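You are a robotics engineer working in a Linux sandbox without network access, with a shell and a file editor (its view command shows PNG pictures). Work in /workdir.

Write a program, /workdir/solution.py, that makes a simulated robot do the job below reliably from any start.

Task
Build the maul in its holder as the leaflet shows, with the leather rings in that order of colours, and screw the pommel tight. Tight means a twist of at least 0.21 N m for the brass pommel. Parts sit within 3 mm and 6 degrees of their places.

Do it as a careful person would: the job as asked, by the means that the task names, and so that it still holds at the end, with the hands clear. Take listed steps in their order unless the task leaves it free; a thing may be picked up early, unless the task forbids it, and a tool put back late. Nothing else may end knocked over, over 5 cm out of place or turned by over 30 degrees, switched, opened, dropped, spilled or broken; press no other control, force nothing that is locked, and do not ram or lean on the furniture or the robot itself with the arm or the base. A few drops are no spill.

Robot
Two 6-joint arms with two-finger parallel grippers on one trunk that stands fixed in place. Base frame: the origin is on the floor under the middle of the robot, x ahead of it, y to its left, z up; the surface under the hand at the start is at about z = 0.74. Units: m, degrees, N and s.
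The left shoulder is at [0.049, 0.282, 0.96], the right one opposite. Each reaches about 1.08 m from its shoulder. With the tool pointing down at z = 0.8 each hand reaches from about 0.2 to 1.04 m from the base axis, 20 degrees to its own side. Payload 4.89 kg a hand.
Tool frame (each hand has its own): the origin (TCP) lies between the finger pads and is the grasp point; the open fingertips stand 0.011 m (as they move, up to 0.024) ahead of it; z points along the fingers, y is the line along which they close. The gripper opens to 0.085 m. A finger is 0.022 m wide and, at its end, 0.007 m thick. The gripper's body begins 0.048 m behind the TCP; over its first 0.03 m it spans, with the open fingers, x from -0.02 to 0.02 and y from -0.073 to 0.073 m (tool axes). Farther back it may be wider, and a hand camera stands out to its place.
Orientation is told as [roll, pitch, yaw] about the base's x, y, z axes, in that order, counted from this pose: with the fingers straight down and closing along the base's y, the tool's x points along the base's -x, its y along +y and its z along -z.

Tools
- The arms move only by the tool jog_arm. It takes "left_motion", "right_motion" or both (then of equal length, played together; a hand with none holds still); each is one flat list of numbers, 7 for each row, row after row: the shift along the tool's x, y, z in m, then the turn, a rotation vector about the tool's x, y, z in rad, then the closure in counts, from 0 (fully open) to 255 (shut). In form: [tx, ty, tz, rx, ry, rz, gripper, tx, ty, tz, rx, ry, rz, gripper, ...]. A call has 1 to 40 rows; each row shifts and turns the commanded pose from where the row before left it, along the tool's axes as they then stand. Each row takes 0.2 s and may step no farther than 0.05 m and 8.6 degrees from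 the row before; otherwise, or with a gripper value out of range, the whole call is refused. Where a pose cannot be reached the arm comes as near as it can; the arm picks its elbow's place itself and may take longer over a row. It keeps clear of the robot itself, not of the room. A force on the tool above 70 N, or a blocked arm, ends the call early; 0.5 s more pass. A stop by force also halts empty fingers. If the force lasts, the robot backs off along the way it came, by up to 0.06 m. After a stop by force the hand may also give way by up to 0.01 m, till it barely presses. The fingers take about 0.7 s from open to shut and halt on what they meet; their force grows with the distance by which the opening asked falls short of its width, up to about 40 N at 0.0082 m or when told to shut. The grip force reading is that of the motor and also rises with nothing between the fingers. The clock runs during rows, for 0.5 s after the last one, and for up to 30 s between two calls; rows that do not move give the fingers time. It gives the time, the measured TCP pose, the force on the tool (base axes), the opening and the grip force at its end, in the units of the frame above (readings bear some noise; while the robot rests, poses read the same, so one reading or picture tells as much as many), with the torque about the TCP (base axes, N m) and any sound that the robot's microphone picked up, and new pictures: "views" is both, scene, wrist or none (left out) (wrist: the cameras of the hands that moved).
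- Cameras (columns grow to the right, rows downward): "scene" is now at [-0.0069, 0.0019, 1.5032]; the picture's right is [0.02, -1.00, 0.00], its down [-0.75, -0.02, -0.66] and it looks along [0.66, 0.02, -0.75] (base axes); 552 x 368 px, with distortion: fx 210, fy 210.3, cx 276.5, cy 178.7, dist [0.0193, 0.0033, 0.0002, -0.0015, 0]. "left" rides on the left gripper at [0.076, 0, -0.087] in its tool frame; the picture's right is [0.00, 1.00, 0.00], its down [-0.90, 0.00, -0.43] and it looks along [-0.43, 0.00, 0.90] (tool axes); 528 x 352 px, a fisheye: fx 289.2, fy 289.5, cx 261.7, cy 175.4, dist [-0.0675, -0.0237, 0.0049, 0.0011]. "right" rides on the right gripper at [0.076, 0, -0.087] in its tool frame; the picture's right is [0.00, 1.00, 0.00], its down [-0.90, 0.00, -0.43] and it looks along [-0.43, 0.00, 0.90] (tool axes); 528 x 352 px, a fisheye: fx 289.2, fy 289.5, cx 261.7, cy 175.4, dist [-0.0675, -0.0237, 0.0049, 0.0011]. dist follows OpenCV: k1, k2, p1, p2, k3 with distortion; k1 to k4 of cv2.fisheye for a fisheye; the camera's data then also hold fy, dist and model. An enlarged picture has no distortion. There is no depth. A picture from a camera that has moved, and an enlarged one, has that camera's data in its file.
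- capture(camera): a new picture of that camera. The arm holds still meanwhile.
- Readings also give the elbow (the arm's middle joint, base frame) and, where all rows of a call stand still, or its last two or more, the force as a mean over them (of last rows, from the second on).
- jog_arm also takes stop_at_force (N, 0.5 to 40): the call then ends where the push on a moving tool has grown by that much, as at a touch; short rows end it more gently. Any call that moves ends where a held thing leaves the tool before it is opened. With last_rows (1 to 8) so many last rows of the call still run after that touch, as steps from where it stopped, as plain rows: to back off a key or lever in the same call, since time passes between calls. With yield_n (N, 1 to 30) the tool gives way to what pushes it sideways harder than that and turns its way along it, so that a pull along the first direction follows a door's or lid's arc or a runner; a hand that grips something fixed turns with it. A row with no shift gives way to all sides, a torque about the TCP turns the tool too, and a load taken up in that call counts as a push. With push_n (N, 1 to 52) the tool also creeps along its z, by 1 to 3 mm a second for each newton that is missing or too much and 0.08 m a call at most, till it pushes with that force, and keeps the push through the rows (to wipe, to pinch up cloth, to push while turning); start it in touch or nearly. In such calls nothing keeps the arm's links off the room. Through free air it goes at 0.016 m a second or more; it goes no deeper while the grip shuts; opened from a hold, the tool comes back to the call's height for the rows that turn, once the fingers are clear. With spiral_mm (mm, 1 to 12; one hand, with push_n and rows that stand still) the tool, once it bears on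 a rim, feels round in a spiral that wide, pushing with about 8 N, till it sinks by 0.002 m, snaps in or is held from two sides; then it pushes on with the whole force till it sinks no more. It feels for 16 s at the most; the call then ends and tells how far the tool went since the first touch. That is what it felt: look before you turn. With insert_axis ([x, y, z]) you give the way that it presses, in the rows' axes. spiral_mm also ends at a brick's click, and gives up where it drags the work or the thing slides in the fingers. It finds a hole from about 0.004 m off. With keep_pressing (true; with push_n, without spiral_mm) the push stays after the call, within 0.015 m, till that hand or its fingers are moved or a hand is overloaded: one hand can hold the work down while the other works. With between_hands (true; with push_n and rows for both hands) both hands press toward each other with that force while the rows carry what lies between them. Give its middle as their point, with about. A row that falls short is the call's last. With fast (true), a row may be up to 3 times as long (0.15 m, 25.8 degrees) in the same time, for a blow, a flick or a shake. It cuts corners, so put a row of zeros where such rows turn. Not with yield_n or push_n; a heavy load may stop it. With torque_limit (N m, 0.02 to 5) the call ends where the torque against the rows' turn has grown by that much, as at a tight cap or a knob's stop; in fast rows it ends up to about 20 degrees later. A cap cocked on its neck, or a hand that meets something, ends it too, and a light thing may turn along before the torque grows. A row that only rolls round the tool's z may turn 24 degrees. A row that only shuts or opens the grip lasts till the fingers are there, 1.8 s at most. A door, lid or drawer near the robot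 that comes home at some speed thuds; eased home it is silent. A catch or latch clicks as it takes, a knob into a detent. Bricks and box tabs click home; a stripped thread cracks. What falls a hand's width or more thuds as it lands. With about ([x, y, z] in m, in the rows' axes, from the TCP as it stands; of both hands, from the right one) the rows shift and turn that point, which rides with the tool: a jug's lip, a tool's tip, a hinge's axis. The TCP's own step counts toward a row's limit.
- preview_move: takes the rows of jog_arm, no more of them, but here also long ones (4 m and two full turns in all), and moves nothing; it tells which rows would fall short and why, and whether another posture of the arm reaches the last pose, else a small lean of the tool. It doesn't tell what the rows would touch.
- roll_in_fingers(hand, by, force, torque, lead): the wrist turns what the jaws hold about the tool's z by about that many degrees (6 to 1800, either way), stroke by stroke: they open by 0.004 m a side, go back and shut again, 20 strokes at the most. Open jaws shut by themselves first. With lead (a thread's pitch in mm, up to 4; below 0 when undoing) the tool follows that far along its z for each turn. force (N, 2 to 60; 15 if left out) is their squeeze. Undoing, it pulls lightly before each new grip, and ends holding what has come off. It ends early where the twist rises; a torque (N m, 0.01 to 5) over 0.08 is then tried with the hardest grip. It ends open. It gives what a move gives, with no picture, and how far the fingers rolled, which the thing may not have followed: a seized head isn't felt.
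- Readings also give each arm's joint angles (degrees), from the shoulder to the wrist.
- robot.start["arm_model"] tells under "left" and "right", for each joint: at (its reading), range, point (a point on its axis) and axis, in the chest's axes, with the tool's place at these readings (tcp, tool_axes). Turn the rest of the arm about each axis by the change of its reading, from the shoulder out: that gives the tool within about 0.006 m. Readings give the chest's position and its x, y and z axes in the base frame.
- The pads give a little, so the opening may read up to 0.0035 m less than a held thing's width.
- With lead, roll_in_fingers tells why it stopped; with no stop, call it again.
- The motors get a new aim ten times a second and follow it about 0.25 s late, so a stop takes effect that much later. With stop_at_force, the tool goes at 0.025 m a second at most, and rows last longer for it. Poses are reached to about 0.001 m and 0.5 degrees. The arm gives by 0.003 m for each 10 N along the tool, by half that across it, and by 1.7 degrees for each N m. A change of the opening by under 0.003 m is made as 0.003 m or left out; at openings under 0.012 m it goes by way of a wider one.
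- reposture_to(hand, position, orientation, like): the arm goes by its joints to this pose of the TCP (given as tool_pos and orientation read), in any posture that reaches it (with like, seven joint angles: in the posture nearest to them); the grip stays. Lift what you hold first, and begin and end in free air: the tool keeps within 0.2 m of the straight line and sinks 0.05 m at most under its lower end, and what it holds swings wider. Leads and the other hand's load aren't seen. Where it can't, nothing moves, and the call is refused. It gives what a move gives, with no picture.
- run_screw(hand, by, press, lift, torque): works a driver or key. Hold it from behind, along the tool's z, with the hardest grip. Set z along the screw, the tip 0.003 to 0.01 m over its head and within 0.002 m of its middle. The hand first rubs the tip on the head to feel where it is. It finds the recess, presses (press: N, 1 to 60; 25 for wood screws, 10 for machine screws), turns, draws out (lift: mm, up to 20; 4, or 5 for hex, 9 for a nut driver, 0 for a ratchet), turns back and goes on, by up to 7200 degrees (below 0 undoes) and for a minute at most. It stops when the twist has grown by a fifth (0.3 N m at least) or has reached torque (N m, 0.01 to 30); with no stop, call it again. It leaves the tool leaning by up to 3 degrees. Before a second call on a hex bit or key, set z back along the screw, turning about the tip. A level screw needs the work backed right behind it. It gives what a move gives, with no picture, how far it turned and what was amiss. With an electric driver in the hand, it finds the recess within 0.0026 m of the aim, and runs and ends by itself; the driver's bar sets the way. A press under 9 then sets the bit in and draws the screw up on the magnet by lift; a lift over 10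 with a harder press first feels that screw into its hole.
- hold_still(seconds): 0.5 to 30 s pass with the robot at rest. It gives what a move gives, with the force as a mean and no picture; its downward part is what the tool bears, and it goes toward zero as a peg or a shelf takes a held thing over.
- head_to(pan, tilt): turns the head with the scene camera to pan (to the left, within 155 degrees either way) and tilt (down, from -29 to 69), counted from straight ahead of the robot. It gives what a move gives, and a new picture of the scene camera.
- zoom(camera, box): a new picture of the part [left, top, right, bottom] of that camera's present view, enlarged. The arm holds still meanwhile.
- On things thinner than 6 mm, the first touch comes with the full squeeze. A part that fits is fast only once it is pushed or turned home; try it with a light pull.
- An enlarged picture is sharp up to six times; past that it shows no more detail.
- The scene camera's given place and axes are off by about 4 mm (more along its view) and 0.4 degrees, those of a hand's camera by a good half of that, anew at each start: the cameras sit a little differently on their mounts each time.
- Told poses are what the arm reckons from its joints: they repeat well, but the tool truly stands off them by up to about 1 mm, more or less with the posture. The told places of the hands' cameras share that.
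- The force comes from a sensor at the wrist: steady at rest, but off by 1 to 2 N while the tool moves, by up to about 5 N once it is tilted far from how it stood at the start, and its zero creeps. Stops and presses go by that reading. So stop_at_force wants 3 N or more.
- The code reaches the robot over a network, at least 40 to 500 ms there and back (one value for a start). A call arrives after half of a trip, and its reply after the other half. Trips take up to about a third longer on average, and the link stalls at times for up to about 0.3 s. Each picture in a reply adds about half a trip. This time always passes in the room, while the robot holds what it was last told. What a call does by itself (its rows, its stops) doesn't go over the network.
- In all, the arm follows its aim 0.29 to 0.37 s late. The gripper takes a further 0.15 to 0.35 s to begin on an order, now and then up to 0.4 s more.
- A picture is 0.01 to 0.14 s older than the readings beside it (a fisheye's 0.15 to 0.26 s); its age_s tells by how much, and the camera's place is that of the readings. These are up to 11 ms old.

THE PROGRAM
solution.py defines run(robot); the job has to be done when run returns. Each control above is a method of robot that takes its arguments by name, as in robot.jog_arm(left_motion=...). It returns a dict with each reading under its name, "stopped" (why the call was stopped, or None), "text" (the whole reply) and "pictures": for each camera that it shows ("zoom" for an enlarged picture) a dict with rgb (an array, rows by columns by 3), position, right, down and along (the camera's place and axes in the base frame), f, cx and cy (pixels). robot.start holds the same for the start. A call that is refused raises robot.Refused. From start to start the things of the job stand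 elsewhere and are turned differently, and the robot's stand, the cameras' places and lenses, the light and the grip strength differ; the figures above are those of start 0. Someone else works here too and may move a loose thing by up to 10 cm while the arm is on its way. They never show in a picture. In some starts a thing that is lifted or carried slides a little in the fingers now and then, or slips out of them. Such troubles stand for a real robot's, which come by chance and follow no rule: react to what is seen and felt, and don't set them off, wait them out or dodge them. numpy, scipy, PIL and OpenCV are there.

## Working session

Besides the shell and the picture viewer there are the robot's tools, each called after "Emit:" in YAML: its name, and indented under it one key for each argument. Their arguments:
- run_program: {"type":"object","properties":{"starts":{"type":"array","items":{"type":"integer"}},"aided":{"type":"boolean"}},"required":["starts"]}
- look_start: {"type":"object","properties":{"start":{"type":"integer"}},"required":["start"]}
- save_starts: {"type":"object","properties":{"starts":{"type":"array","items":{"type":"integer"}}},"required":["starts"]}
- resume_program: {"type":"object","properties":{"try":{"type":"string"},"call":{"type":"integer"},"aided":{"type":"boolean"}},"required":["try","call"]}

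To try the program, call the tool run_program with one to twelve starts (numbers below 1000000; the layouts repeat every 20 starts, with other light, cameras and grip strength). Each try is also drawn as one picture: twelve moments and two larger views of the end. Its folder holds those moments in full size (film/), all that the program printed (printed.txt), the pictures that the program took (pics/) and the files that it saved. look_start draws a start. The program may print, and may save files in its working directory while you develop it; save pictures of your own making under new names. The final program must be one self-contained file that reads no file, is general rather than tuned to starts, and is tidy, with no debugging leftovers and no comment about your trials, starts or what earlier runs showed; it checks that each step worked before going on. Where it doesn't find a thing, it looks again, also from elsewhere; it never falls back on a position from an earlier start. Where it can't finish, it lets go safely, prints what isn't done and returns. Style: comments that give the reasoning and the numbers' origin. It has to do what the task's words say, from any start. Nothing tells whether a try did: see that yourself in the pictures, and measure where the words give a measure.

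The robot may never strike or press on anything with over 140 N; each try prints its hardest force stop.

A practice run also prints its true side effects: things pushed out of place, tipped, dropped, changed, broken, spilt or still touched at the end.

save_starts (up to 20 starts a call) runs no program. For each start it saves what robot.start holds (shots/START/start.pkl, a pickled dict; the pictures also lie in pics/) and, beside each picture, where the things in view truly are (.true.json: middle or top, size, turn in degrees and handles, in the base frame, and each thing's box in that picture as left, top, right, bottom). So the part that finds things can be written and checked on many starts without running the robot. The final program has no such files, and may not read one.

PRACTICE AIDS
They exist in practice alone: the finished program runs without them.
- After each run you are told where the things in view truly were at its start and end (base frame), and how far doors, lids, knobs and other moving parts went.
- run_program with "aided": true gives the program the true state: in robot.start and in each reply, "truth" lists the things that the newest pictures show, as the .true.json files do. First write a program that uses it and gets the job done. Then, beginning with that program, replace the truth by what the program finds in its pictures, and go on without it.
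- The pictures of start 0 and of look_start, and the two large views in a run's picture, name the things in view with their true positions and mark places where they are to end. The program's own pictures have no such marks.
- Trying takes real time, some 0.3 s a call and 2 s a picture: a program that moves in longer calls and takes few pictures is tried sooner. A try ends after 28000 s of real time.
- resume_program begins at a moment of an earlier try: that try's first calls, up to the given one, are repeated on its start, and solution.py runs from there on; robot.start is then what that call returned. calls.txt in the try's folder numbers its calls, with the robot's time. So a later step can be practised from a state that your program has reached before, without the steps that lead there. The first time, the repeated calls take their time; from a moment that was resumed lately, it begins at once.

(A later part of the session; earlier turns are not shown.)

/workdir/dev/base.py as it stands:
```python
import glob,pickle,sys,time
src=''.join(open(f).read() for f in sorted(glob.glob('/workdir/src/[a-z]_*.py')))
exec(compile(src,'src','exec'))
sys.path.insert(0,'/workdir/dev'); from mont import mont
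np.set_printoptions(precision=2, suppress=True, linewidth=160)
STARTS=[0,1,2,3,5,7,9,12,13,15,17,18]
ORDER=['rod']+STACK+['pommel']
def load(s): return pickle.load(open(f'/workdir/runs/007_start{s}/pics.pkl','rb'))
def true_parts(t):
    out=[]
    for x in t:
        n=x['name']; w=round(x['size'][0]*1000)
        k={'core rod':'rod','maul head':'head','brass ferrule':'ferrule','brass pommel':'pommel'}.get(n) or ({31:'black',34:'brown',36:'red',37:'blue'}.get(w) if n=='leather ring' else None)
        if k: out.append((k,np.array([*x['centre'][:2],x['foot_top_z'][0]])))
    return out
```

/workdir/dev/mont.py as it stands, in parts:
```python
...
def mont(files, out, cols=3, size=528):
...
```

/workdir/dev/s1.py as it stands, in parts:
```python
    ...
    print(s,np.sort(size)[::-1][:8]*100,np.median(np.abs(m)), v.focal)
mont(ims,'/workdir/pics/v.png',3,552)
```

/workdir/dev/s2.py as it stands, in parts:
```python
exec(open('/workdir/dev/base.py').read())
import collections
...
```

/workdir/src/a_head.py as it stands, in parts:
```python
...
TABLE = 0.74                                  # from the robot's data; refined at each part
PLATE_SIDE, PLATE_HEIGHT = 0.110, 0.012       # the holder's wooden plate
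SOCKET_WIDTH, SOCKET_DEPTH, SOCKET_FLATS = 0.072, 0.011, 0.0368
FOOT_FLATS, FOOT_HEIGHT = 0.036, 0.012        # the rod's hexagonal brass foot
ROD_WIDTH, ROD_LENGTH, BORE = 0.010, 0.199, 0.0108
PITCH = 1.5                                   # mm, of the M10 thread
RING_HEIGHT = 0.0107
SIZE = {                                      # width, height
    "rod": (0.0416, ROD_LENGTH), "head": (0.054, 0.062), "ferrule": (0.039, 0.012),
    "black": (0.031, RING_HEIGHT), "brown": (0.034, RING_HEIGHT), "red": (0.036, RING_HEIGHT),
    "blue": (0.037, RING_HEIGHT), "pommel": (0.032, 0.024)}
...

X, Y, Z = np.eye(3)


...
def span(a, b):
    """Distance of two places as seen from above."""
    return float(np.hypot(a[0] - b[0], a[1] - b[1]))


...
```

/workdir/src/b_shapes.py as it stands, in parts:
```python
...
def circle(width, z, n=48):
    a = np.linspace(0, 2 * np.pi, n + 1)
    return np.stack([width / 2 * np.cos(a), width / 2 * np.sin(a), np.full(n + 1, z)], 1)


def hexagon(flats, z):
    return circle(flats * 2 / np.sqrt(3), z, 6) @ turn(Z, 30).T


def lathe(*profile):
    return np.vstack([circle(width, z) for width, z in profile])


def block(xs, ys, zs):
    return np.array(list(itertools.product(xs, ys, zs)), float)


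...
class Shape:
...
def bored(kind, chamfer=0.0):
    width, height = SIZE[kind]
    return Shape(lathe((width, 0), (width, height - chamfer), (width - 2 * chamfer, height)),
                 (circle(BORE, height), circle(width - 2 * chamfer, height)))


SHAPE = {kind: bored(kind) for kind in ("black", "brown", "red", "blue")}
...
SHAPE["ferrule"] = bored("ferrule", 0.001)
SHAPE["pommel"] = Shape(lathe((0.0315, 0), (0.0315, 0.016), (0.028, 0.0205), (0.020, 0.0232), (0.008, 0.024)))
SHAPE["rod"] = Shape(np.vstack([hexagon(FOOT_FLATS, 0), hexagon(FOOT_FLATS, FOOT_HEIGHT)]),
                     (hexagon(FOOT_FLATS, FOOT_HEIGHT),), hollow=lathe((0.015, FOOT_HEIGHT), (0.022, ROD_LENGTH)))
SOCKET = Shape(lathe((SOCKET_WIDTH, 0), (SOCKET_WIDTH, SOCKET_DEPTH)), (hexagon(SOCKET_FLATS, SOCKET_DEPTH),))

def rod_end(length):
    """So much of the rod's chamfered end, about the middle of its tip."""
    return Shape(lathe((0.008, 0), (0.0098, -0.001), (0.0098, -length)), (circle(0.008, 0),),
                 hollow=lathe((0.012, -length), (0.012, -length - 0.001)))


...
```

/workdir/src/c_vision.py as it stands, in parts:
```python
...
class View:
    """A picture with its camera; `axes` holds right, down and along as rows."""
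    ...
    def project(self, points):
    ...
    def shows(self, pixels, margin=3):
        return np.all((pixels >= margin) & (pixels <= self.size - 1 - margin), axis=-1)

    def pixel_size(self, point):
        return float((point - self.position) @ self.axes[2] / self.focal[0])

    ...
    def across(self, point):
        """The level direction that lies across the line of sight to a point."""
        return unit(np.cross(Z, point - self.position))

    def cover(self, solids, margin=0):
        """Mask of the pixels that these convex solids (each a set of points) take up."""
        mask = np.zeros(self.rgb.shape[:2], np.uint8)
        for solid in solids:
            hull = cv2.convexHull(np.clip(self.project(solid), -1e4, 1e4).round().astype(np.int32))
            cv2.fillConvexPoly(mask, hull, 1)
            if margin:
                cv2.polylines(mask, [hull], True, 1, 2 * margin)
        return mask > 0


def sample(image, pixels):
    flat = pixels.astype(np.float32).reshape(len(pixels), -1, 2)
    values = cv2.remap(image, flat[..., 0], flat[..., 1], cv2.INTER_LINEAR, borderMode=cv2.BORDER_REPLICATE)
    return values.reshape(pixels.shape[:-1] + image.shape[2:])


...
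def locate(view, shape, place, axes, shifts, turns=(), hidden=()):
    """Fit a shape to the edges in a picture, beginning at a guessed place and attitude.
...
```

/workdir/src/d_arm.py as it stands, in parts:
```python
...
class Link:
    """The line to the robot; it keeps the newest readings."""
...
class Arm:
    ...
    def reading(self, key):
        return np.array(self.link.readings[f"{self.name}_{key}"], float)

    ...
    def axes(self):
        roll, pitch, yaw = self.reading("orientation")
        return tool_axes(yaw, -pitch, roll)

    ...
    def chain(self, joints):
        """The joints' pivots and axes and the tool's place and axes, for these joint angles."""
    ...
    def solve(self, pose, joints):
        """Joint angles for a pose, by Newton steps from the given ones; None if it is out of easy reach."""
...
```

```bash
cd /workdir; python3 - <<'E'
p='/workdir/src/a_head.py'; s=open(p).read()
s=s.replace("RING_HEIGHT = 0.0107","RING_HEIGHT = 0.011").replace("FOOT_FLATS, FOOT_HEIGHT = 0.036, 0.012 ","FOOT_FLATS, FOOT_HEIGHT = 0.036, 0.0125")
s=s.replace('''X, Y, Z = np.eye(3)
''','''# Colours as logarithms against the bare table: brightness, red over green, green over blue.
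COLOUR = {"black": (-1.45, 0.03, -0.02), "brown": (-1.05, 0.46, 0.33), "red": (-1.05, 1.05, 0.08),
          "blue": (-0.85, -0.45, -0.47), "head": (0.16, 0.0, 0.03), "holder": (-1.0, -0.03, -0.05),
          "ferrule": (-0.5, 0.22, 0.75), "rod": (-0.5, 0.21, 0.72), "pommel": (-0.35, 0.17, 0.56)}

X, Y, Z = np.eye(3)
''')
open(p,'w').write(s)
p='/workdir/src/b_shapes.py'; s=open(p).read()
s=s.replace('''    return Shape(lathe((width, 0), (width, height - chamfer), (width - 2 * chamfer, height)),
                 (circle(BORE, height), circle(width - 2 * chamfer, height)))''','''    face = width - 2 * chamfer
    return Shape(lathe((face, 0), (width, chamfer), (width, height - chamfer), (face, height)),
                 (circle(BORE, height), circle(face, height)))''')
s=s.replace('''Shape(lathe((0.0315, 0), (0.0315, 0.016), (0.028, 0.0205), (0.020, 0.0232), (0.008, 0.024)))''','''Shape(lathe((0.029, 0), (0.0317, 0.0015), (0.0317, 0.016), (0.028, 0.0205), (0.020, 0.0232),
                              (0.008, 0.024)))''')
s=s.replace('''SOCKET = Shape(lathe((SOCKET_WIDTH, 0), (SOCKET_WIDTH, SOCKET_DEPTH)), (hexagon(SOCKET_FLATS, SOCKET_DEPTH),))''','''SHAPE["holder"] = Shape(lathe((SOCKET_WIDTH, 0), (SOCKET_WIDTH, SOCKET_DEPTH)),      # the socket on its plate
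                        (hexagon(SOCKET_FLATS, SOCKET_DEPTH),))''')
open(p,'w').write(s)
p='/workdir/src/c_vision.py'; s=open(p).read()
s=s.replace('''    def cover(self''','''    def colours(self):
        """The picture in the terms of COLOUR; most of what lies round the middle is bare table."""
        smooth = cv2.GaussianBlur(self.rgb.astype(np.float32), (0, 0), 1.0) + 4
        pixels = smooth[::4, ::4].reshape(-1, 3)
        light = pixels.sum(1)
        white = np.median(pixels[light >= np.percentile(light, 35)], axis=0)
        return np.log(smooth / white) @ np.float32([[1 / 3, 1, 0], [1 / 3, -1, 1], [1 / 3, 0, -1]])

    def cover(self''')
open(p,'w').write(s)
E
sed -i 's/SOCKET$/SHAPE["holder"]/; s/'"'socket' if shape is SOCKET else "'//' dev/dbg.py
cat > src/e_survey.py <<'E'
# ---- Finding the parts and what stands round them -------------------------------------------------
@dataclass(eq=False)
class Part:
    kind: str
    place: np.ndarray            # the middle of its underside
    axes: np.ndarray
    support: float = 1.0

    def solids(self, margin=0.0):
        """Convex solids that together enclose the part."""
        if self.kind == "holder":
            half = (-PLATE_SIDE / 2 - margin, PLATE_SIDE / 2 + margin)
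            return [self.place + block(half, half, (-PLATE_HEIGHT, SOCKET_DEPTH)) @ self.axes.T]
        return [self.place + lathe((width + 2 * margin, -margin), (width + 2 * margin, height + margin)) @ self.axes.T
                for width, height in self.cylinders()]

    def cylinders(self):
        if self.kind == "rod":
            return [(SIZE["rod"][0], FOOT_HEIGHT), (ROD_WIDTH, ROD_LENGTH)]
        return [SIZE[self.kind]]


def likeness(colours, kind):
    """1 for the kind's own colour, 0 for others. Brightness counts less, as it depends on the shade."""
    return np.exp(-np.sum(((colours - np.float32(COLOUR[kind])) / np.float32([0.7, 0.25, 0.28])) ** 2, -1))


def top_face(kind):
    """Points on the face that looks up, halfway between its bore and its rim."""
    width, height = {"rod": (0.026, FOOT_HEIGHT), "holder": (0.057, SOCKET_DEPTH), "pommel": (0.018, 0.02)}.get(
        kind) or (0.66 * SIZE[kind][0], SIZE[kind][1])
    return circle(width, height, 12)[1:]


def sightings(view, kinds, area):
    """Upright parts of these kinds within an area (x from, to, y from, to): by colour, then by outline."""
    colours, found = view.colours(), []
    xs, ys = np.arange(*area[:2], 0.003), np.arange(*area[2:], 0.003)
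    for kind in kinds:
        level = TABLE + PLATE_HEIGHT * (kind == "holder")
        grid, face = block(xs, ys, [level]), top_face(kind)
        middle = face.mean(0)
        alike = likeness(colours, kind)
        score = sample(alike, view.project(grid[:, None] + face)).mean(1)
        if kind == "head":       # as pale as the table, so it is told by its dark bore
            bright = sample(colours[..., 0].copy(), view.project(grid[:, None] + np.vstack([middle, face[::3]])))
            score *= np.clip(bright[:, 1:].min(1) - bright[:, 0], 0, 1)
        else:                    # the colour must end at the rim
            score -= 0.7 * sample(alike, view.project(grid[:, None] + middle + 2.2 * (face - middle))).mean(1)
        score = (score * view.shows(view.project(grid + middle))).reshape(len(xs), len(ys))
        peaks = np.flatnonzero((score == ndimage.maximum_filter(score, 9)) & (score > 0.2))
        for peak in peaks[np.argsort(-score.ravel()[peaks])][:8]:
            fit = locate(view, SHAPE[kind], grid[peak], np.eye(3), [(X, 0.007), (Y, 0.007)],
                         [(Z, 30)] if kind in ("rod", "holder") else ())
            if kind == "rod":    # the foot alone is much like the ferrule; the shaft tells them apart
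                tip = fit.place + Z * ROD_LENGTH
                shaft = locate(view, rod_end(0.17), tip, np.eye(3), [(view.across(tip), 0.003), (Z, 0.003)])
                fit.support = (fit.support + shaft.support) / 2
            found.append(Part(kind, fit.place, fit.axes, fit.support))
    return [part for part in found if part.support > 0.3]


def best_sightings(seen, wanted):
    """The clearest sightings, no more of a kind than are wanted and only one to a place."""
    wanted, parts = list(wanted), []
    for part in sorted(seen, key=lambda part: -part.support):
        if part.kind in wanted and all(span(part.place, other.place) > 0.025 for other in parts):
            wanted.remove(part.kind)
            parts.append(part)
    return parts


def clutter(view, known):
    """Mask of what is neither bare table nor one of the known things.

    A leaflet is as pale as the table but is covered in print, so marks that lie within 60 mm of
    each other are merged; thin lines that are left over, like the table's edge, are no obstacle.
    """
    colours, grey = view.colours(), np.log(view.rgb.astype(np.float32).mean(2) + 20)
    lines = cv2.GaussianBlur(grey, (0, 0), 1.6) - cv2.GaussianBlur(grey, (0, 0), 0.6) > 0.03
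    marks = lines | (np.hypot(colours[..., 1], colours[..., 2]) > 0.22) | (colours[..., 0] < -1.2)
    marks &= ~view.cover([solid for thing in known for solid in thing.solids(0.005)], 2)
    pixel = view.pixel_size(np.array([0.75, 0, TABLE]))

    def disc(width):
        return cv2.getStructuringElement(cv2.MORPH_ELLIPSE, (int(width / pixel) | 1,) * 2)

    merged = ndimage.binary_fill_holes(cv2.morphologyEx(marks.astype(np.uint8), cv2.MORPH_CLOSE, disc(0.06)))
    return cv2.morphologyEx(merged.astype(np.uint8), cv2.MORPH_OPEN, disc(0.018))


CELL, MAP_CORNER, MAP_CELLS = 0.008, np.array([0.28, -0.64, TABLE]), (105, 161, 55)


def room_map(view, mask):
    """For each cell over the bench, the distance to anything that may stand there.

    One picture gives no depth, but what stands on the table reaches no higher than its patch in
    the picture does, and nothing on this bench is taller than a leaflet (0.27 m).
    """
    cells = MAP_CORNER + CELL * np.moveaxis(np.indices(MAP_CELLS), 0, -1)
    covered = sample(mask.astype(np.float32), view.project(cells)) > 0.5
    taken = np.logical_and.accumulate(covered, axis=2) & (cells[..., 2] < TABLE + 0.27)
    return (ndimage.distance_transform_edt(~taken) - ndimage.distance_transform_edt(taken)) * CELL


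E
cat > dev/s3.py <<'E'
exec(open('/workdir/dev/base.py').read())
ims=[]
for s in STARTS:
    d=load(s); t0=time.time()
    seen=[]
    for i,area in enumerate([(0.55,0.93,-0.02,0.45),(0.55,0.93,-0.45,0.02),(0.28,0.58,-0.02,0.45),(0.28,0.58,-0.45,0.02)]):
        seen+=sightings(View(d[f't{i}']),list(COLOUR),area)
    parts=best_sightings(seen,ORDER+['holder'])
    t=d['truth']; t=t['things'] if isinstance(t,dict) else t; tp=true_parts(t)
    good=lambda p:p.kind=='holder' or any(k==p.kind and span(q,p.place)<0.025 for k,q in tp)
    print(s,len(parts),'wrong',[(p.kind,p.place[:2],p.support) for p in parts if not good(p)],'low',[(p.kind,round(p.support,2)) for p in parts if p.support<0.7],'false',[(p.kind,round(p.support,2),*[k for k,q in tp if span(q,p.place)<0.025]) for p in seen if not good(p) or (p.kind=='holder' and p not in parts)],round(time.time()-t0,1))
    v=View(d['wide']); m=clutter(v,parts); t0=time.time(); R=room_map(v,m)
    im=v.rgb[...,::-1].copy(); im[m>0]=im[m>0]*0.5+np.array([0,0,127]); 
    for p in parts: cv2.putText(im,p.kind[:3],tuple(v.project(p.place).astype(int)),0,0.35,(255,0,0))
    H=cv2.applyColorMap(((R<0).sum(2)*7).astype(np.uint8)[::-1,::-1].copy(),cv2.COLORMAP_JET); im[-105:,:161]=H
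    ims.append(im)
print(time.time()-t0)
mont(ims,'/workdir/pics/v.png',3,552)
E
python3 dev/s3.py
```

```text
0 14 wrong [] low [] false [('black', 0.56), ('black', 0.44), ('black', 0.6), ('black', 0.55), ('black', 0.46), ('black', 0.41), ('brown', 0.38), ('brown', 0.45), ('brown', 0.55), ('brown', 0.51), ('brown', 0.33), ('brown', 0.46), ('brown', 0.33), ('brown', 0.4), ('head', 0.48), ('head', 0.44), ('head', 0.42), ('head', 0.3), ('head', 0.35), ('holder', 0.39), ('holder', 0.46), ('holder', 0.39), ('holder', 0.37), ('holder', 0.33), ('holder', 0.41), ('ferrule', 0.73, 'rod'), ('ferrule', 0.36), ('rod', 0.34), ('rod', 0.53), ('pommel', 0.38), ('pommel', 0.65, 'rod'), ('pommel', 0.48, 'rod'), ('pommel', 0.52), ('pommel', 0.59), ('pommel', 0.53), ('pommel', 0.54), ('pommel', 0.36), ('black', 0.48), ('black', 0.64), ('black', 0.34), ('black', 0.3), ('black', 0.38), ('brown', 0.48), ('brown', 0.51), ('brown', 0.44), ('brown', 0.45), ('brown', 0.34), ('head', 0.34), ('head', 0.39), ('head', 0.35), ('head', 0.34, 'blue'), ('holder', 0.55), ('ferrule', 0.58, 'pommel'), ('ferrule', 0.54), ('ferrule', 0.54), ('rod', 0.54, 'ferrule'), ('rod', 0.58), ('rod', 0.6), ('pommel', 0.64), ('pommel', 0.43, 'ferrule'), ('pommel', 0.54), ('pommel', 0.69, 'ferrule'), ('pommel', 0.43), ('pommel', 0.39), ('pommel', 0.48), ('head', 0.34), ('head', 0.36), ('head', 0.31), ('holder', 0.38, 'head'), ('black', 0.35), ('black', 0.35), ('black', 0.34), ('brown', 0.43), ('brown', 0.34), ('brown', 0.34), ('brown', 0.31), ('holder', 0.31)] 3.9
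1 14 wrong [] low [] false [('black', 0.5), ('black', 0.41), ('black', 0.51), ('black', 0.4), ('black', 0.54), ('brown', 0.57), ('brown', 0.5), ('brown', 0.32), ('brown', 0.37), ('brown', 0.42), ('brown', 0.36), ('head', 0.38), ('head', 0.34), ('head', 0.34), ('head', 0.31), ('holder', 0.35), ('holder', 0.31, 'head'), ('holder', 0.36), ('holder', 0.36), ('holder', 0.4), ('ferrule', 0.65, 'pommel'), ('ferrule', 0.36), ('rod', 0.43, 'pommel'), ('rod', 0.36), ('rod', 0.47, 'ferrule'), ('pommel', 0.38), ('pommel', 0.55), ('pommel', 0.52), ('pommel', 0.42), ('pommel', 0.39), ('pommel', 0.5), ('black', 0.59), ('black', 0.43), ('black', 0.52), ('black', 0.42), ('black', 0.44), ('black', 0.36), ('black', 0.42), ('brown', 0.36), ('brown', 0.38), ('brown', 0.44), ('brown', 0.46), ('brown', 0.32), ('head', 0.38), ('head', 0.37), ('holder', 0.56), ('ferrule', 0.54, 'pommel'), ('ferrule', 0.53), ('ferrule', 0.58), ('ferrule', 0.45), ('ferrule', 0.54), ('rod', 0.4, 'pommel'), ('rod', 0.45), ('rod', 0.46), ('rod', 0.4), ('rod', 0.43), ('pommel', 0.9), ('pommel', 0.43), ('pommel', 0.56), ('pommel', 0.43), ('pommel', 0.5), ('pommel', 0.56), ('head', 0.31, 'ferrule'), ('ferrule', 0.63, 'rod'), ('rod', 0.52, 'ferrule'), ('pommel', 0.38, 'rod'), ('pommel', 0.34, 'ferrule'), ('pommel', 0.58, 'ferrule'), ('black', 0.38), ('black', 0.33), ('black', 0.31), ('black', 0.34), ('black', 0.32), ('brown', 0.4), ('brown', 0.41), ('brown', 0.4), ('brown', 0.33), ('head', 0.31), ('ferrule', 0.64, 'rod'), ('pommel', 0.41, 'rod'), ('pommel', 0.6)] 4.0
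2 14 wrong [] low [] false [('black', 0.46), ('black', 0.33), ('black', 0.45), ('black', 0.4), ('brown', 0.56), ('brown', 0.52), ('brown', 0.49), ('brown', 0.34), ('brown', 0.3), ('brown', 0.46), ('brown', 0.41), ('head', 0.42), ('head', 0.3), ('head', 0.41), ('holder', 0.35), ('holder', 0.39), ('holder', 0.34), ('holder', 0.33), ('holder', 0.31), ('ferrule', 0.42, 'pommel'), ('ferrule', 0.86, 'rod'), ('ferrule', 0.36), ('rod', 0.32, 'pommel'), ('rod', 0.34), ('pommel', 0.42), ('pommel', 0.49), ('pommel', 0.62), ('pommel', 0.48), ('pommel', 0.47), ('pommel', 0.34), ('black', 0.59), ('black', 0.59), ('black', 0.4), ('black', 0.31), ('black', 0.35), ('brown', 0.4), ('brown', 0.43), ('brown', 0.39), ('brown', 0.43), ('head', 0.38), ('head', 0.33), ('head', 0.37), ('holder', 0.54), ('holder', 0.55), ('ferrule', 0.52), ('ferrule', 0.52), ('rod', 0.53), ('pommel', 0.63), ('pommel', 0.41), ('pommel', 0.33), ('pommel', 0.52), ('black', 0.42, 'brown'), ('brown', 0.51), ('brown', 0.5), ('brown', 0.33), ('brown', 0.4), ('brown', 0.36), ('head', 0.35), ('holder', 0.32), ('holder', 0.35), ('holder', 0.33), ('holder', 0.34), ('holder', 0.32, 'black'), ('ferrule', 0.56, 'pommel'), ('rod', 0.46, 'pommel'), ('pommel', 0.4), ('pommel', 0.52), ('brown', 0.39), ('brown', 0.34), ('brown', 0.32), ('brown', 0.35), ('head', 0.31), ('rod', 0.38, 'ferrule'), ('pommel', 0.44, 'ferrule'), ('pommel', 0.35), ('pommel', 0.47), ('pommel', 0.3), ('pommel', 0.39), ('pommel', 0.42), ('pommel', 0.37)] 4.1
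3 14 wrong [('pommel', array([ 0.83, -0.08]), 0.645)] low [('pommel', 0.65)] false [('black', 0.49), ('black', 0.34), ('black', 0.43), ('black', 0.37), ('black', 0.45), ('brown', 0.61), ('brown', 0.33), ('brown', 0.44), ('brown', 0.44), ('brown', 0.47), ('brown', 0.37), ('head', 0.3), ('head', 0.3), ('head', 0.3), ('head', 0.33), ('head', 0.32), ('holder', 0.31), ('holder', 0.34), ('holder', 0.35), ('holder', 0.34), ('holder', 0.37), ('ferrule', 0.35), ('ferrule', 0.57), ('rod', 0.32), ('rod', 0.39), ('pommel', 0.37), ('pommel', 0.64), ('pommel', 0.52), ('pommel', 0.4), ('pommel', 0.46), ('pommel', 0.61), ('pommel', 0.46), ('black', 0.63), ('black', 0.45), ('black', 0.32), ('black', 0.41), ('black', 0.32), ('brown', 0.46), ('brown', 0.42), ('brown', 0.43), ('brown', 0.49), ('brown', 0.43), ('brown', 0.44), ('brown', 0.52), ('brown', 0.4), ('holder', 0.99), ('ferrule', 0.51, 'pommel'), ('ferrule', 0.58), ('ferrule', 0.58), ('rod', 0.49, 'ferrule'), ('rod', 0.46, 'pommel'), ('rod', 0.51), ('rod', 0.56), ('pommel', 0.65), ('pommel', 0.51, 'ferrule'), ('pommel', 0.74, 'ferrule'), ('pommel', 0.47), ('pommel', 0.61), ('pommel', 0.49), ('pommel', 0.53), ('black', 0.33), ('black', 0.41, 'brown'), ('brown', 0.42), ('brown', 0.52), ('brown', 0.46), ('brown', 0.58), ('brown', 0.42), ('brown', 0.33), ('brown', 0.39), ('head', 0.3), ('holder', 0.35), ('holder', 0.39), ('holder', 0.32), ('holder', 0.39), ('holder', 0.34), ('holder', 0.32), ('pommel', 0.59), ('pommel', 0.48), ('pommel', 0.4), ('pommel', 0.38), ('black', 0.34), ('black', 0.37), ('brown', 0.41), ('brown', 0.36), ('brown', 0.4), ('brown', 0.45), ('head', 0.32), ('ferrule', 0.71, 'rod'), ('pommel', 0.49), ('pommel', 0.41), ('pommel', 0.39)] 4.1
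5 14 wrong [] low [('black', 0.68)] false [('black', 0.42), ('black', 0.52), ('black', 0.45), ('black', 0.37), ('black', 0.35), ('brown', 0.52), ('brown', 0.43), ('brown', 0.46), ('brown', 0.35), ('brown', 0.33), ('brown', 0.4), ('brown', 0.44), ('head', 0.34), ('holder', 0.38), ('ferrule', 0.32), ('ferrule', 0.32), ('ferrule', 0.39), ('ferrule', 0.35), ('rod', 0.3), ('pommel', 0.36), ('pommel', 0.49), ('pommel', 0.56), ('pommel', 0.56), ('pommel', 0.37), ('pommel', 0.4), ('black', 0.46), ('black', 0.34), ('black', 0.31), ('brown', 0.41), ('brown', 0.35), ('brown', 0.37), ('brown', 0.37), ('brown', 0.5), ('brown', 0.47), ('brown', 0.51), ('holder', 0.47), ('ferrule', 0.58), ('ferrule', 0.44), ('rod', 0.52, 'ferrule'), ('rod', 0.5), ('rod', 0.51), ('pommel', 0.62), ('pommel', 0.66, 'ferrule'), ('pommel', 0.52), ('pommel', 0.5), ('pommel', 0.58), ('pommel', 0.71), ('black', 0.36), ('brown', 0.47), ('brown', 0.34), ('brown', 0.36), ('brown', 0.42), ('brown', 0.31), ('brown', 0.36), ('brown', 0.34), ('head', 0.36, 'brown'), ('holder', 0.35), ('holder', 0.38), ('ferrule', 0.44, 'pommel'), ('rod', 0.45, 'pommel'), ('brown', 0.38), ('brown', 0.33), ('head', 0.3), ('ferrule', 0.62, 'rod'), ('pommel', 0.4, 'rod'), ('pommel', 0.39), ('pommel', 0.34)] 4.4
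7 14 wrong [] low [] false [('black', 0.4), ('black', 0.4), ('black', 0.55), ('black', 0.47), ('black', 0.44), ('black', 0.45), ('brown', 0.36), ('brown', 0.47), ('brown', 0.54), ('brown', 0.44), ('brown', 0.42), ('brown', 0.35), ('brown', 0.49), ('head', 0.43), ('head', 0.38), ('head', 0.31), ('head', 0.38), ('head', 0.39), ('holder', 0.32), ('holder', 0.44), ('holder', 0.41), ('holder', 0.34), ('ferrule', 0.55), ('ferrule', 0.43), ('ferrule', 0.42), ('ferrule', 0.5), ('rod', 0.38), ('rod', 0.35), ('rod', 0.34), ('rod', 0.36), ('pommel', 0.52), ('pommel', 0.61), ('pommel', 0.5), ('pommel', 0.54), ('pommel', 0.57), ('pommel', 0.43), ('pommel', 0.45), ('pommel', 0.33), ('black', 0.4), ('black', 0.44), ('black', 0.51), ('black', 0.53), ('black', 0.36), ('black', 0.39), ('black', 0.53), ('brown', 0.61), ('brown', 0.43), ('brown', 0.48), ('brown', 0.42), ('brown', 0.41), ('brown', 0.46), ('head', 0.32), ('head', 0.46), ('head', 0.34), ('head', 0.31), ('head', 0.36), ('holder', 0.56), ('holder', 0.4), ('ferrule', 0.77, 'rod'), ('ferrule', 0.55), ('ferrule', 0.33), ('rod', 0.47, 'ferrule'), ('rod', 0.55), ('rod', 0.34), ('pommel', 0.63), ('pommel', 0.41), ('pommel', 0.52, 'rod'), ('pommel', 0.54), ('pommel', 0.56, 'rod'), ('pommel', 0.7, 'ferrule'), ('pommel', 0.35), ('pommel', 0.61), ('head', 0.31), ('head', 0.34), ('head', 0.3), ('black', 0.4, 'brown'), ('head', 0.39), ('holder', 0.36), ('ferrule', 0.57, 'pommel'), ('rod', 0.42, 'pommel')] 3.7
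9 14 wrong [] low [] false [('black', 0.43), ('black', 0.57), ('black', 0.35), ('black', 0.37), ('black', 0.42), ('brown', 0.58), ('brown', 0.43), ('brown', 0.38), ('brown', 0.33), ('brown', 0.38), ('brown', 0.4), ('brown', 0.41), ('head', 0.4), ('head', 0.32), ('head', 0.31), ('head', 0.34), ('head', 0.42), ('holder', 0.39), ('holder', 0.37), ('ferrule', 0.38), ('ferrule', 0.4), ('rod', 0.36), ('rod', 0.45), ('pommel', 0.48), ('pommel', 0.63), ('pommel', 0.52), ('pommel', 0.34), ('pommel', 0.5), ('pommel', 0.35), ('black', 0.58), ('black', 0.4), ('black', 0.45), ('black', 0.38), ('black', 0.45), ('black', 0.36), ('black', 0.46), ('brown', 0.38), ('brown', 0.41), ('brown', 0.34), ('brown', 0.39), ('brown', 0.38), ('brown', 0.48), ('brown', 0.47), ('head', 0.34), ('head', 0.33), ('head', 0.38), ('holder', 0.31), ('holder', 0.48), ('ferrule', 0.63, 'rod'), ('ferrule', 0.54), ('ferrule', 0.46), ('rod', 0.39, 'ferrule'), ('rod', 0.48), ('rod', 0.5), ('pommel', 0.66), ('pommel', 0.43, 'rod'), ('pommel', 0.6, 'ferrule'), ('pommel', 0.5, 'rod'), ('pommel', 0.51), ('pommel', 0.56), ('pommel', 0.51), ('brown', 0.55), ('brown', 0.3), ('brown', 0.43), ('brown', 0.45), ('brown', 0.44), ('brown', 0.39), ('head', 0.34), ('head', 0.39), ('head', 0.33), ('head', 0.31), ('holder', 0.44, 'head'), ('holder', 0.49), ('pommel', 0.38), ('pommel', 0.48), ('black', 0.33), ('black', 0.32), ('brown', 0.53), ('brown', 0.35), ('brown', 0.41), ('holder', 0.31), ('ferrule', 0.46, 'pommel'), ('rod', 0.37, 'ferrule'), ('rod', 0.32, 'pommel'), ('pommel', 0.41, 'ferrule'), ('pommel', 0.59, 'ferrule'), ('pommel', 0.52)] 4.6
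12 14 wrong [] low [] false [('black', 0.46), ('black', 0.39), ('black', 0.65), ('black', 0.47), ('black', 0.4), ('brown', 0.53), ('brown', 0.43), ('brown', 0.46), ('brown', 0.43), ('brown', 0.44), ('brown', 0.43), ('brown', 0.32), ('head', 0.33), ('head', 0.34), ('head', 0.39), ('head', 0.31), ('holder', 0.34), ('holder', 0.52), ('holder', 0.49), ('holder', 0.32), ('holder', 0.42, 'black'), ('ferrule', 0.62, 'pommel'), ('ferrule', 0.55), ('ferrule', 0.55), ('ferrule', 0.38), ('ferrule', 0.38), ('rod', 0.38, 'pommel'), ('rod', 0.44), ('rod', 0.44), ('rod', 0.46), ('pommel', 0.73), ('pommel', 0.55), ('pommel', 0.45), ('pommel', 0.61), ('pommel', 0.48), ('pommel', 0.45), ('black', 0.48), ('black', 0.64), ('black', 0.39), ('black', 0.35), ('black', 0.38), ('black', 0.3), ('brown', 0.44), ('brown', 0.4), ('brown', 0.48), ('brown', 0.45), ('brown', 0.34), ('brown', 0.38), ('brown', 0.34), ('head', 0.36), ('ferrule', 0.58), ('ferrule', 0.58), ('ferrule', 0.35), ('ferrule', 0.3), ('rod', 0.42, 'ferrule'), ('rod', 0.46), ('rod', 0.44), ('rod', 0.42), ('rod', 0.38), ('pommel', 0.65), ('pommel', 0.65, 'ferrule'), ('pommel', 0.45), ('pommel', 0.71), ('pommel', 0.41), ('pommel', 0.47), ('pommel', 0.4), ('black', 0.36), ('brown', 0.45), ('brown', 0.41), ('brown', 0.44), ('brown', 0.42), ('head', 0.3), ('head', 0.41, 'brown'), ('holder', 0.39), ('holder', 0.34), ('holder', 0.45), ('holder', 0.34, 'head'), ('holder', 0.33), ('holder', 0.32), ('holder', 0.3), ('pommel', 0.43), ('pommel', 0.49), ('black', 0.44), ('black', 0.37, 'brown'), ('brown', 0.34), ('brown', 0.38), ('brown', 0.35), ('holder', 0.3), ('ferrule', 0.75, 'rod'), ('rod', 0.42, 'ferrule'), ('pommel', 0.47, 'rod'), ('pommel', 0.32, 'ferrule'), ('pommel', 0.52, 'rod'), ('pommel', 0.65, 'ferrule'), ('pommel', 0.38), ('pommel',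 0.46), ('pommel', 0.41), ('pommel', 0.38)] 4.3
13 14 wrong [] low [] false [('black', 0.44), ('black', 0.38), ('black', 0.52), ('black', 0.55), ('black', 0.4), ('black', 0.35), ('brown', 0.5), ('brown', 0.46), ('brown', 0.5), ('brown', 0.45), ('brown', 0.41), ('brown', 0.38), ('brown', 0.34), ('head', 0.37), ('head', 0.35), ('head', 0.36), ('head', 0.31), ('head', 0.31), ('head', 0.36), ('holder', 0.33), ('holder', 0.39), ('holder', 0.3), ('holder', 0.54), ('holder', 0.53), ('ferrule', 0.42), ('ferrule', 0.37), ('rod', 0.51), ('pommel', 0.61), ('pommel', 0.34), ('pommel', 0.46), ('pommel', 0.45), ('pommel', 0.48), ('pommel', 0.53), ('pommel', 0.52), ('pommel', 0.39), ('black', 0.56), ('black', 0.39), ('black', 0.38), ('black', 0.43), ('brown', 0.36), ('brown', 0.45), ('brown', 0.34), ('head', 0.32), ('head', 0.35), ('holder', 0.52), ('ferrule', 0.61, 'pommel'), ('ferrule', 0.52), ('ferrule', 0.52), ('rod', 0.32, 'pommel'), ('rod', 0.42, 'ferrule'), ('rod', 0.52), ('rod', 0.5), ('pommel', 0.68), ('pommel', 0.36, 'ferrule'), ('pommel', 0.41), ('pommel', 0.59, 'ferrule'), ('pommel', 0.42), ('pommel', 0.37), ('black', 0.51), ('black', 0.33), ('black', 0.33), ('brown', 0.41), ('brown', 0.34), ('brown', 0.52), ('brown', 0.33), ('brown', 0.39), ('holder', 0.3), ('ferrule', 0.68, 'rod'), ('pommel', 0.49, 'rod'), ('pommel', 0.38), ('pommel', 0.42)] 3.7
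15 14 wrong [] low [] false [('black', 0.34), ('black', 0.59), ('black', 0.35), ('black', 0.39), ('black', 0.39), ('black', 0.41), ('black', 0.45), ('brown', 0.43), ('brown', 0.43), ('brown', 0.5), ('brown', 0.43), ('brown', 0.34), ('brown', 0.49), ('brown', 0.34), ('head', 0.46), ('head', 0.36), ('head', 0.31), ('holder', 0.35), ('holder', 0.34), ('holder', 0.37), ('holder', 0.34, 'head'), ('holder', 0.33), ('ferrule', 0.58), ('ferrule', 0.4), ('ferrule', 0.42), ('ferrule', 0.36), ('rod', 0.55), ('rod', 0.34), ('pommel', 0.6), ('pommel', 0.56), ('pommel', 0.36), ('pommel', 0.43), ('pommel', 0.41), ('pommel', 0.32), ('pommel', 0.38), ('black', 0.36), ('black', 0.66), ('black', 0.36), ('black', 0.52), ('brown', 0.55), ('brown', 0.4), ('brown', 0.41), ('brown', 0.34), ('brown', 0.41), ('brown', 0.34), ('brown', 0.51), ('head', 0.31), ('head', 0.31), ('holder', 0.4), ('holder', 0.41), ('holder', 0.32), ('ferrule', 0.51, 'pommel'), ('ferrule', 0.58), ('ferrule', 0.56), ('ferrule', 0.61), ('rod', 0.35, 'ferrule'), ('rod', 0.32, 'pommel'), ('rod', 0.58), ('rod', 0.53), ('rod', 0.4), ('rod', 0.34), ('pommel', 0.68), ('pommel', 0.62), ('pommel', 0.34, 'ferrule'), ('pommel', 0.51), ('pommel', 0.61, 'ferrule'), ('pommel', 0.39), ('black', 0.43), ('brown', 0.33), ('brown', 0.45), ('brown', 0.42), ('brown', 0.44), ('brown', 0.41), ('brown', 0.4), ('brown', 0.33), ('head', 0.37, 'black'), ('holder', 0.3, 'black'), ('holder', 0.32), ('pommel', 0.76), ('black', 0.49), ('black', 0.35, 'brown'), ('brown', 0.36), ('head', 0.3, 'rod'), ('holder', 0.46), ('ferrule', 0.59, 'pommel'), ('ferrule', 0.67, 'rod'), ('rod', 0.31, 'pommel'), ('pommel', 0.49, 'rod'), ('pommel', 0.49, 'ferrule')] 4.3
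17 14 wrong [] low [] false [('black', 0.38), ('black', 0.32), ('black', 0.49), ('black', 0.41), ('black', 0.75), ('brown', 0.56), ('brown', 0.44), ('brown', 0.55), ('brown', 0.34), ('brown', 0.49), ('brown', 0.34), ('head', 0.33), ('head', 0.41), ('head', 0.32), ('head', 0.32), ('head', 0.31), ('head', 0.38), ('holder', 0.38), ('holder', 0.39), ('holder', 0.37), ('holder', 0.39), ('holder', 0.32), ('holder', 0.4), ('holder', 0.41), ('ferrule', 0.49), ('rod', 0.37), ('pommel', 0.47), ('pommel', 0.46), ('pommel', 0.51), ('pommel', 0.53), ('pommel', 0.42), ('pommel', 0.47), ('pommel', 0.41), ('pommel', 0.41), ('black', 0.38), ('black', 0.36), ('black', 0.41), ('black', 0.31), ('black', 0.39), ('black', 0.41), ('brown', 0.37), ('brown', 0.39), ('brown', 0.45), ('brown', 0.34), ('brown', 0.53), ('brown', 0.41), ('head', 0.36), ('head', 0.41), ('head', 0.34), ('head', 0.55), ('holder', 1.0), ('ferrule', 0.61, 'pommel'), ('ferrule', 0.83, 'rod'), ('rod', 0.5, 'ferrule'), ('rod', 0.39, 'pommel'), ('pommel', 0.48, 'rod'), ('pommel', 0.68, 'ferrule'), ('pommel', 0.44, 'rod'), ('pommel', 0.64), ('holder', 0.4, 'head'), ('black', 0.42), ('brown', 0.47), ('head', 0.31), ('pommel', 0.32)] 3.3
18 14 wrong [] low [] false [('black', 0.43), ('black', 0.48), ('black', 0.35), ('brown', 0.51), ('brown', 0.42), ('brown', 0.5), ('brown', 0.44), ('brown', 0.5), ('brown', 0.32), ('head', 0.32), ('head', 0.4), ('head', 0.38, 'brown'), ('holder', 0.35), ('holder', 0.41), ('ferrule', 0.67, 'rod'), ('pommel', 0.42, 'rod'), ('pommel', 0.41), ('pommel', 0.52), ('pommel', 0.46), ('pommel', 0.51), ('pommel', 0.48), ('pommel', 0.32), ('pommel', 0.47), ('black', 0.47), ('black', 0.36), ('black', 0.35), ('brown', 0.38), ('brown', 0.36), ('brown', 0.48), ('brown', 0.56), ('brown', 0.51), ('head', 0.33), ('ferrule',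 0.57), ('rod', 0.31, 'pommel'), ('rod', 0.48, 'ferrule'), ('pommel', 0.38, 'ferrule'), ('pommel', 0.69, 'ferrule'), ('brown', 0.4), ('brown', 0.38), ('brown', 0.34)] 3.3
0.13409185409545898
```

View /workdir/pics/v.png

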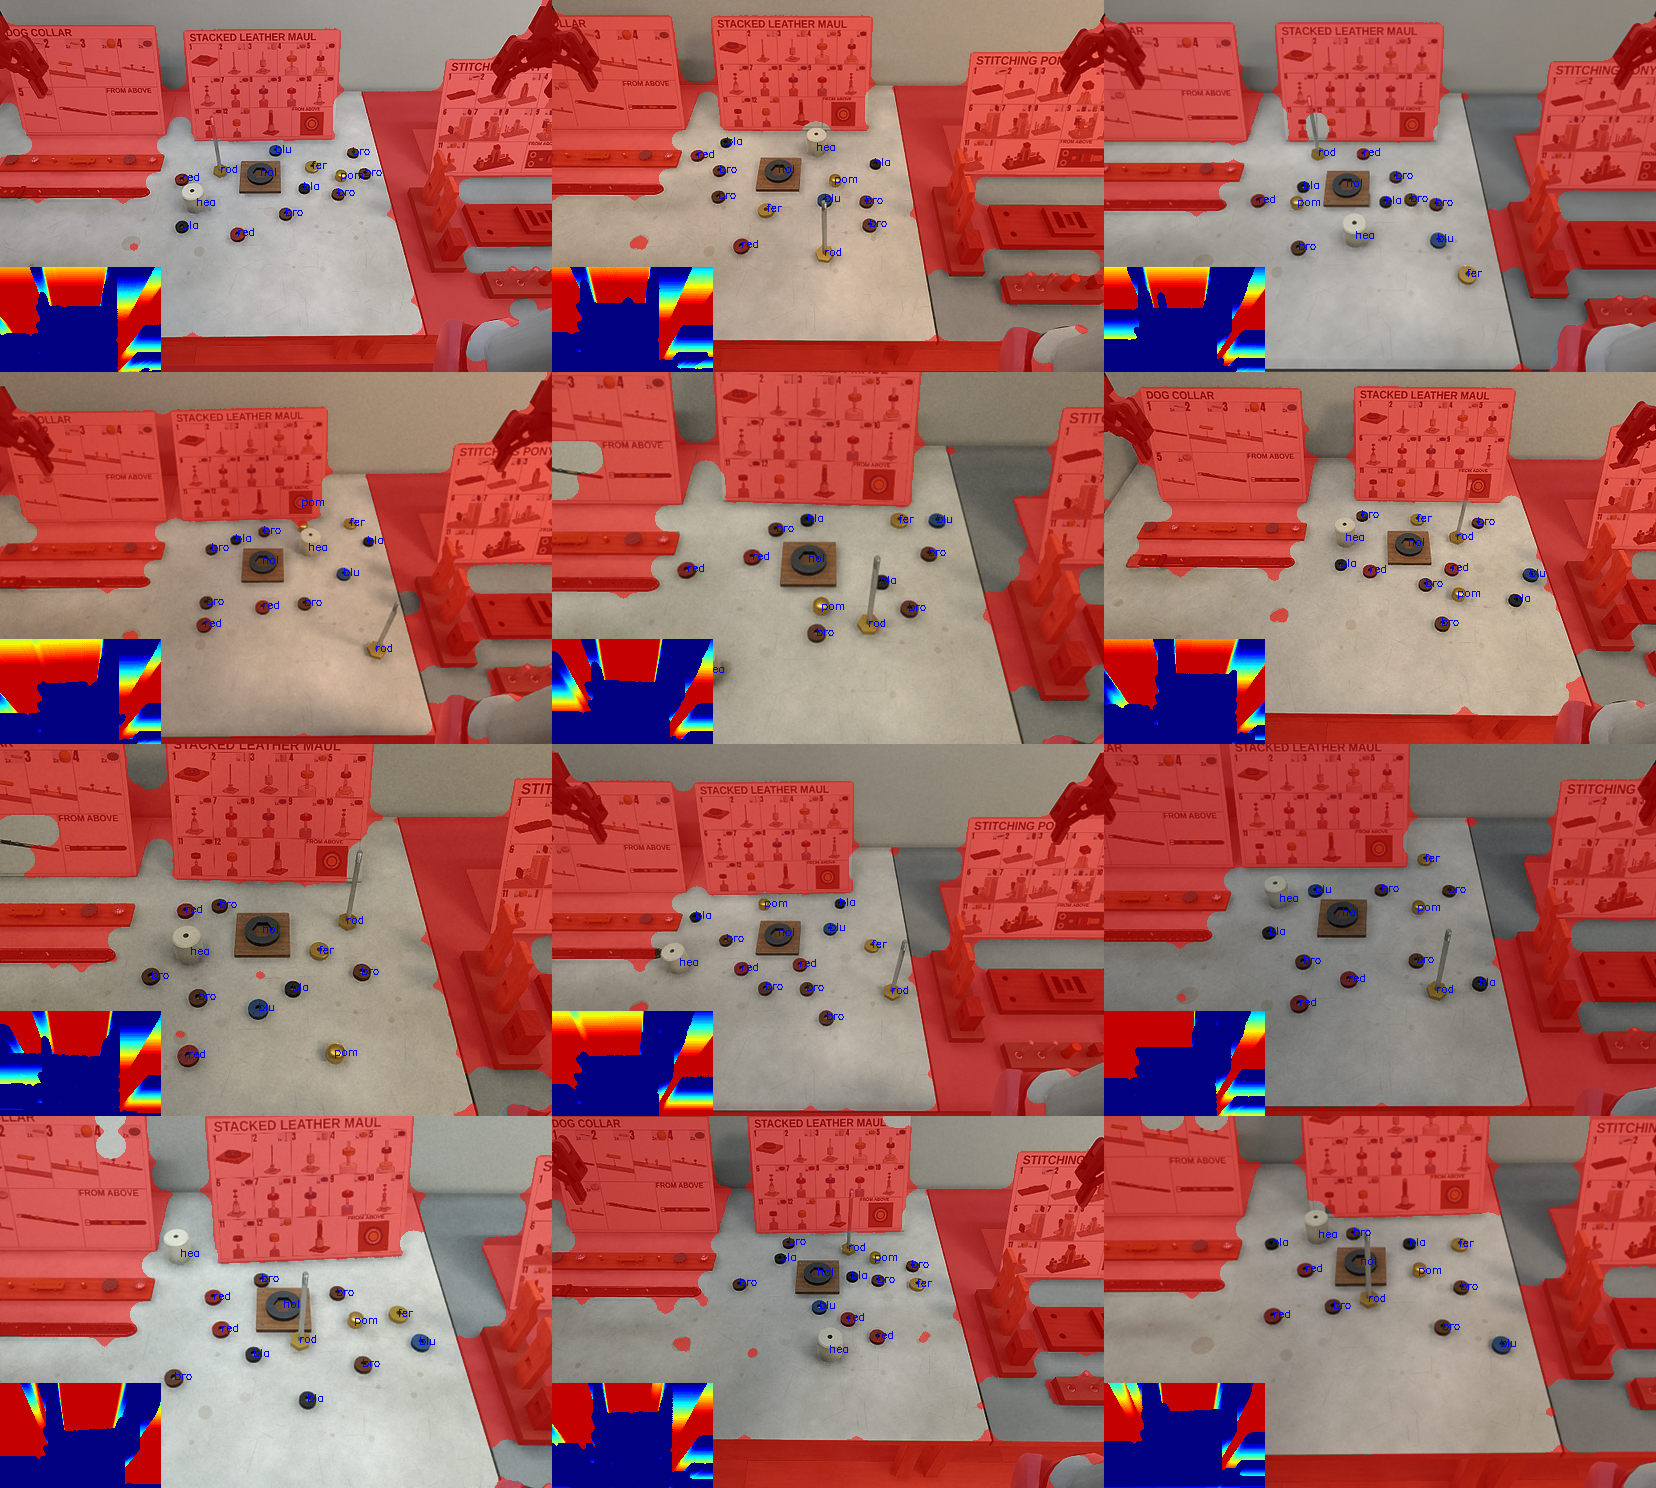

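```bash
cd /workdir; cat > dev/k1.py <<'E'
exec(open('/workdir/dev/base.py').read())
class R: start=pickle.load(open('/workdir/shots/0/start.pkl','rb'))
L=Link(R)
for n in('left','right'):
    a=Arm(L,n); p,h,pos,ax=a.chain(a.joints); print((p*1000).round(),h.round(2),pos*1000,a.reading('elbow'))
    t=time.time(); j=a.solve(np.array([0.65,0.03,0.8,-45*a.side,36]),a.joints); print(j,time.time()-t)
E
python3 dev/k1.py; grep -m3 "elbow\|joint" runs/010_start0/printed.txt | head -2
```

```text
[[  60.  420.  960.]
 [  49.  283.  960.]
 [  91.  411. 1384.]
 [ 463.  381. 1263.]
 [ 453.  254. 1263.]
 [ 553.  246. 1163.]] [[ 0.    0.   -1.  ]
 [ 0.08  1.    0.  ]
 [ 0.08  1.   -0.  ]
 [-0.08 -1.    0.  ]
 [ 1.   -0.08  0.  ]
 [-0.    0.    1.  ]] [ 552.9   245.74 1020.89] [0.09 0.41 1.38]
[ 17.    40.47 110.03 183.16  73.97 -23.33] 0.0012333393096923828
[[  60. -420.  960.]
 [  78. -283.  960.]
 [ 184. -429. 1366.]
 [ 570. -480. 1321.]
 [ 587. -354. 1321.]
 [ 686. -367. 1221.]] [[ 0.    0.    1.  ]
 [ 0.13  0.99  0.  ]
 [ 0.13  0.99  0.  ]
 [-0.13 -0.99 -0.  ]
 [-0.99  0.13 -0.  ]
 [ 0.   -0.   -1.  ]] [ 686.19 -367.45 1078.84] [ 0.18 -0.43  1.37]
[ 22.62  43.17 104.08 181.11  77.05 -18.42] 0.0009496212005615234
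```

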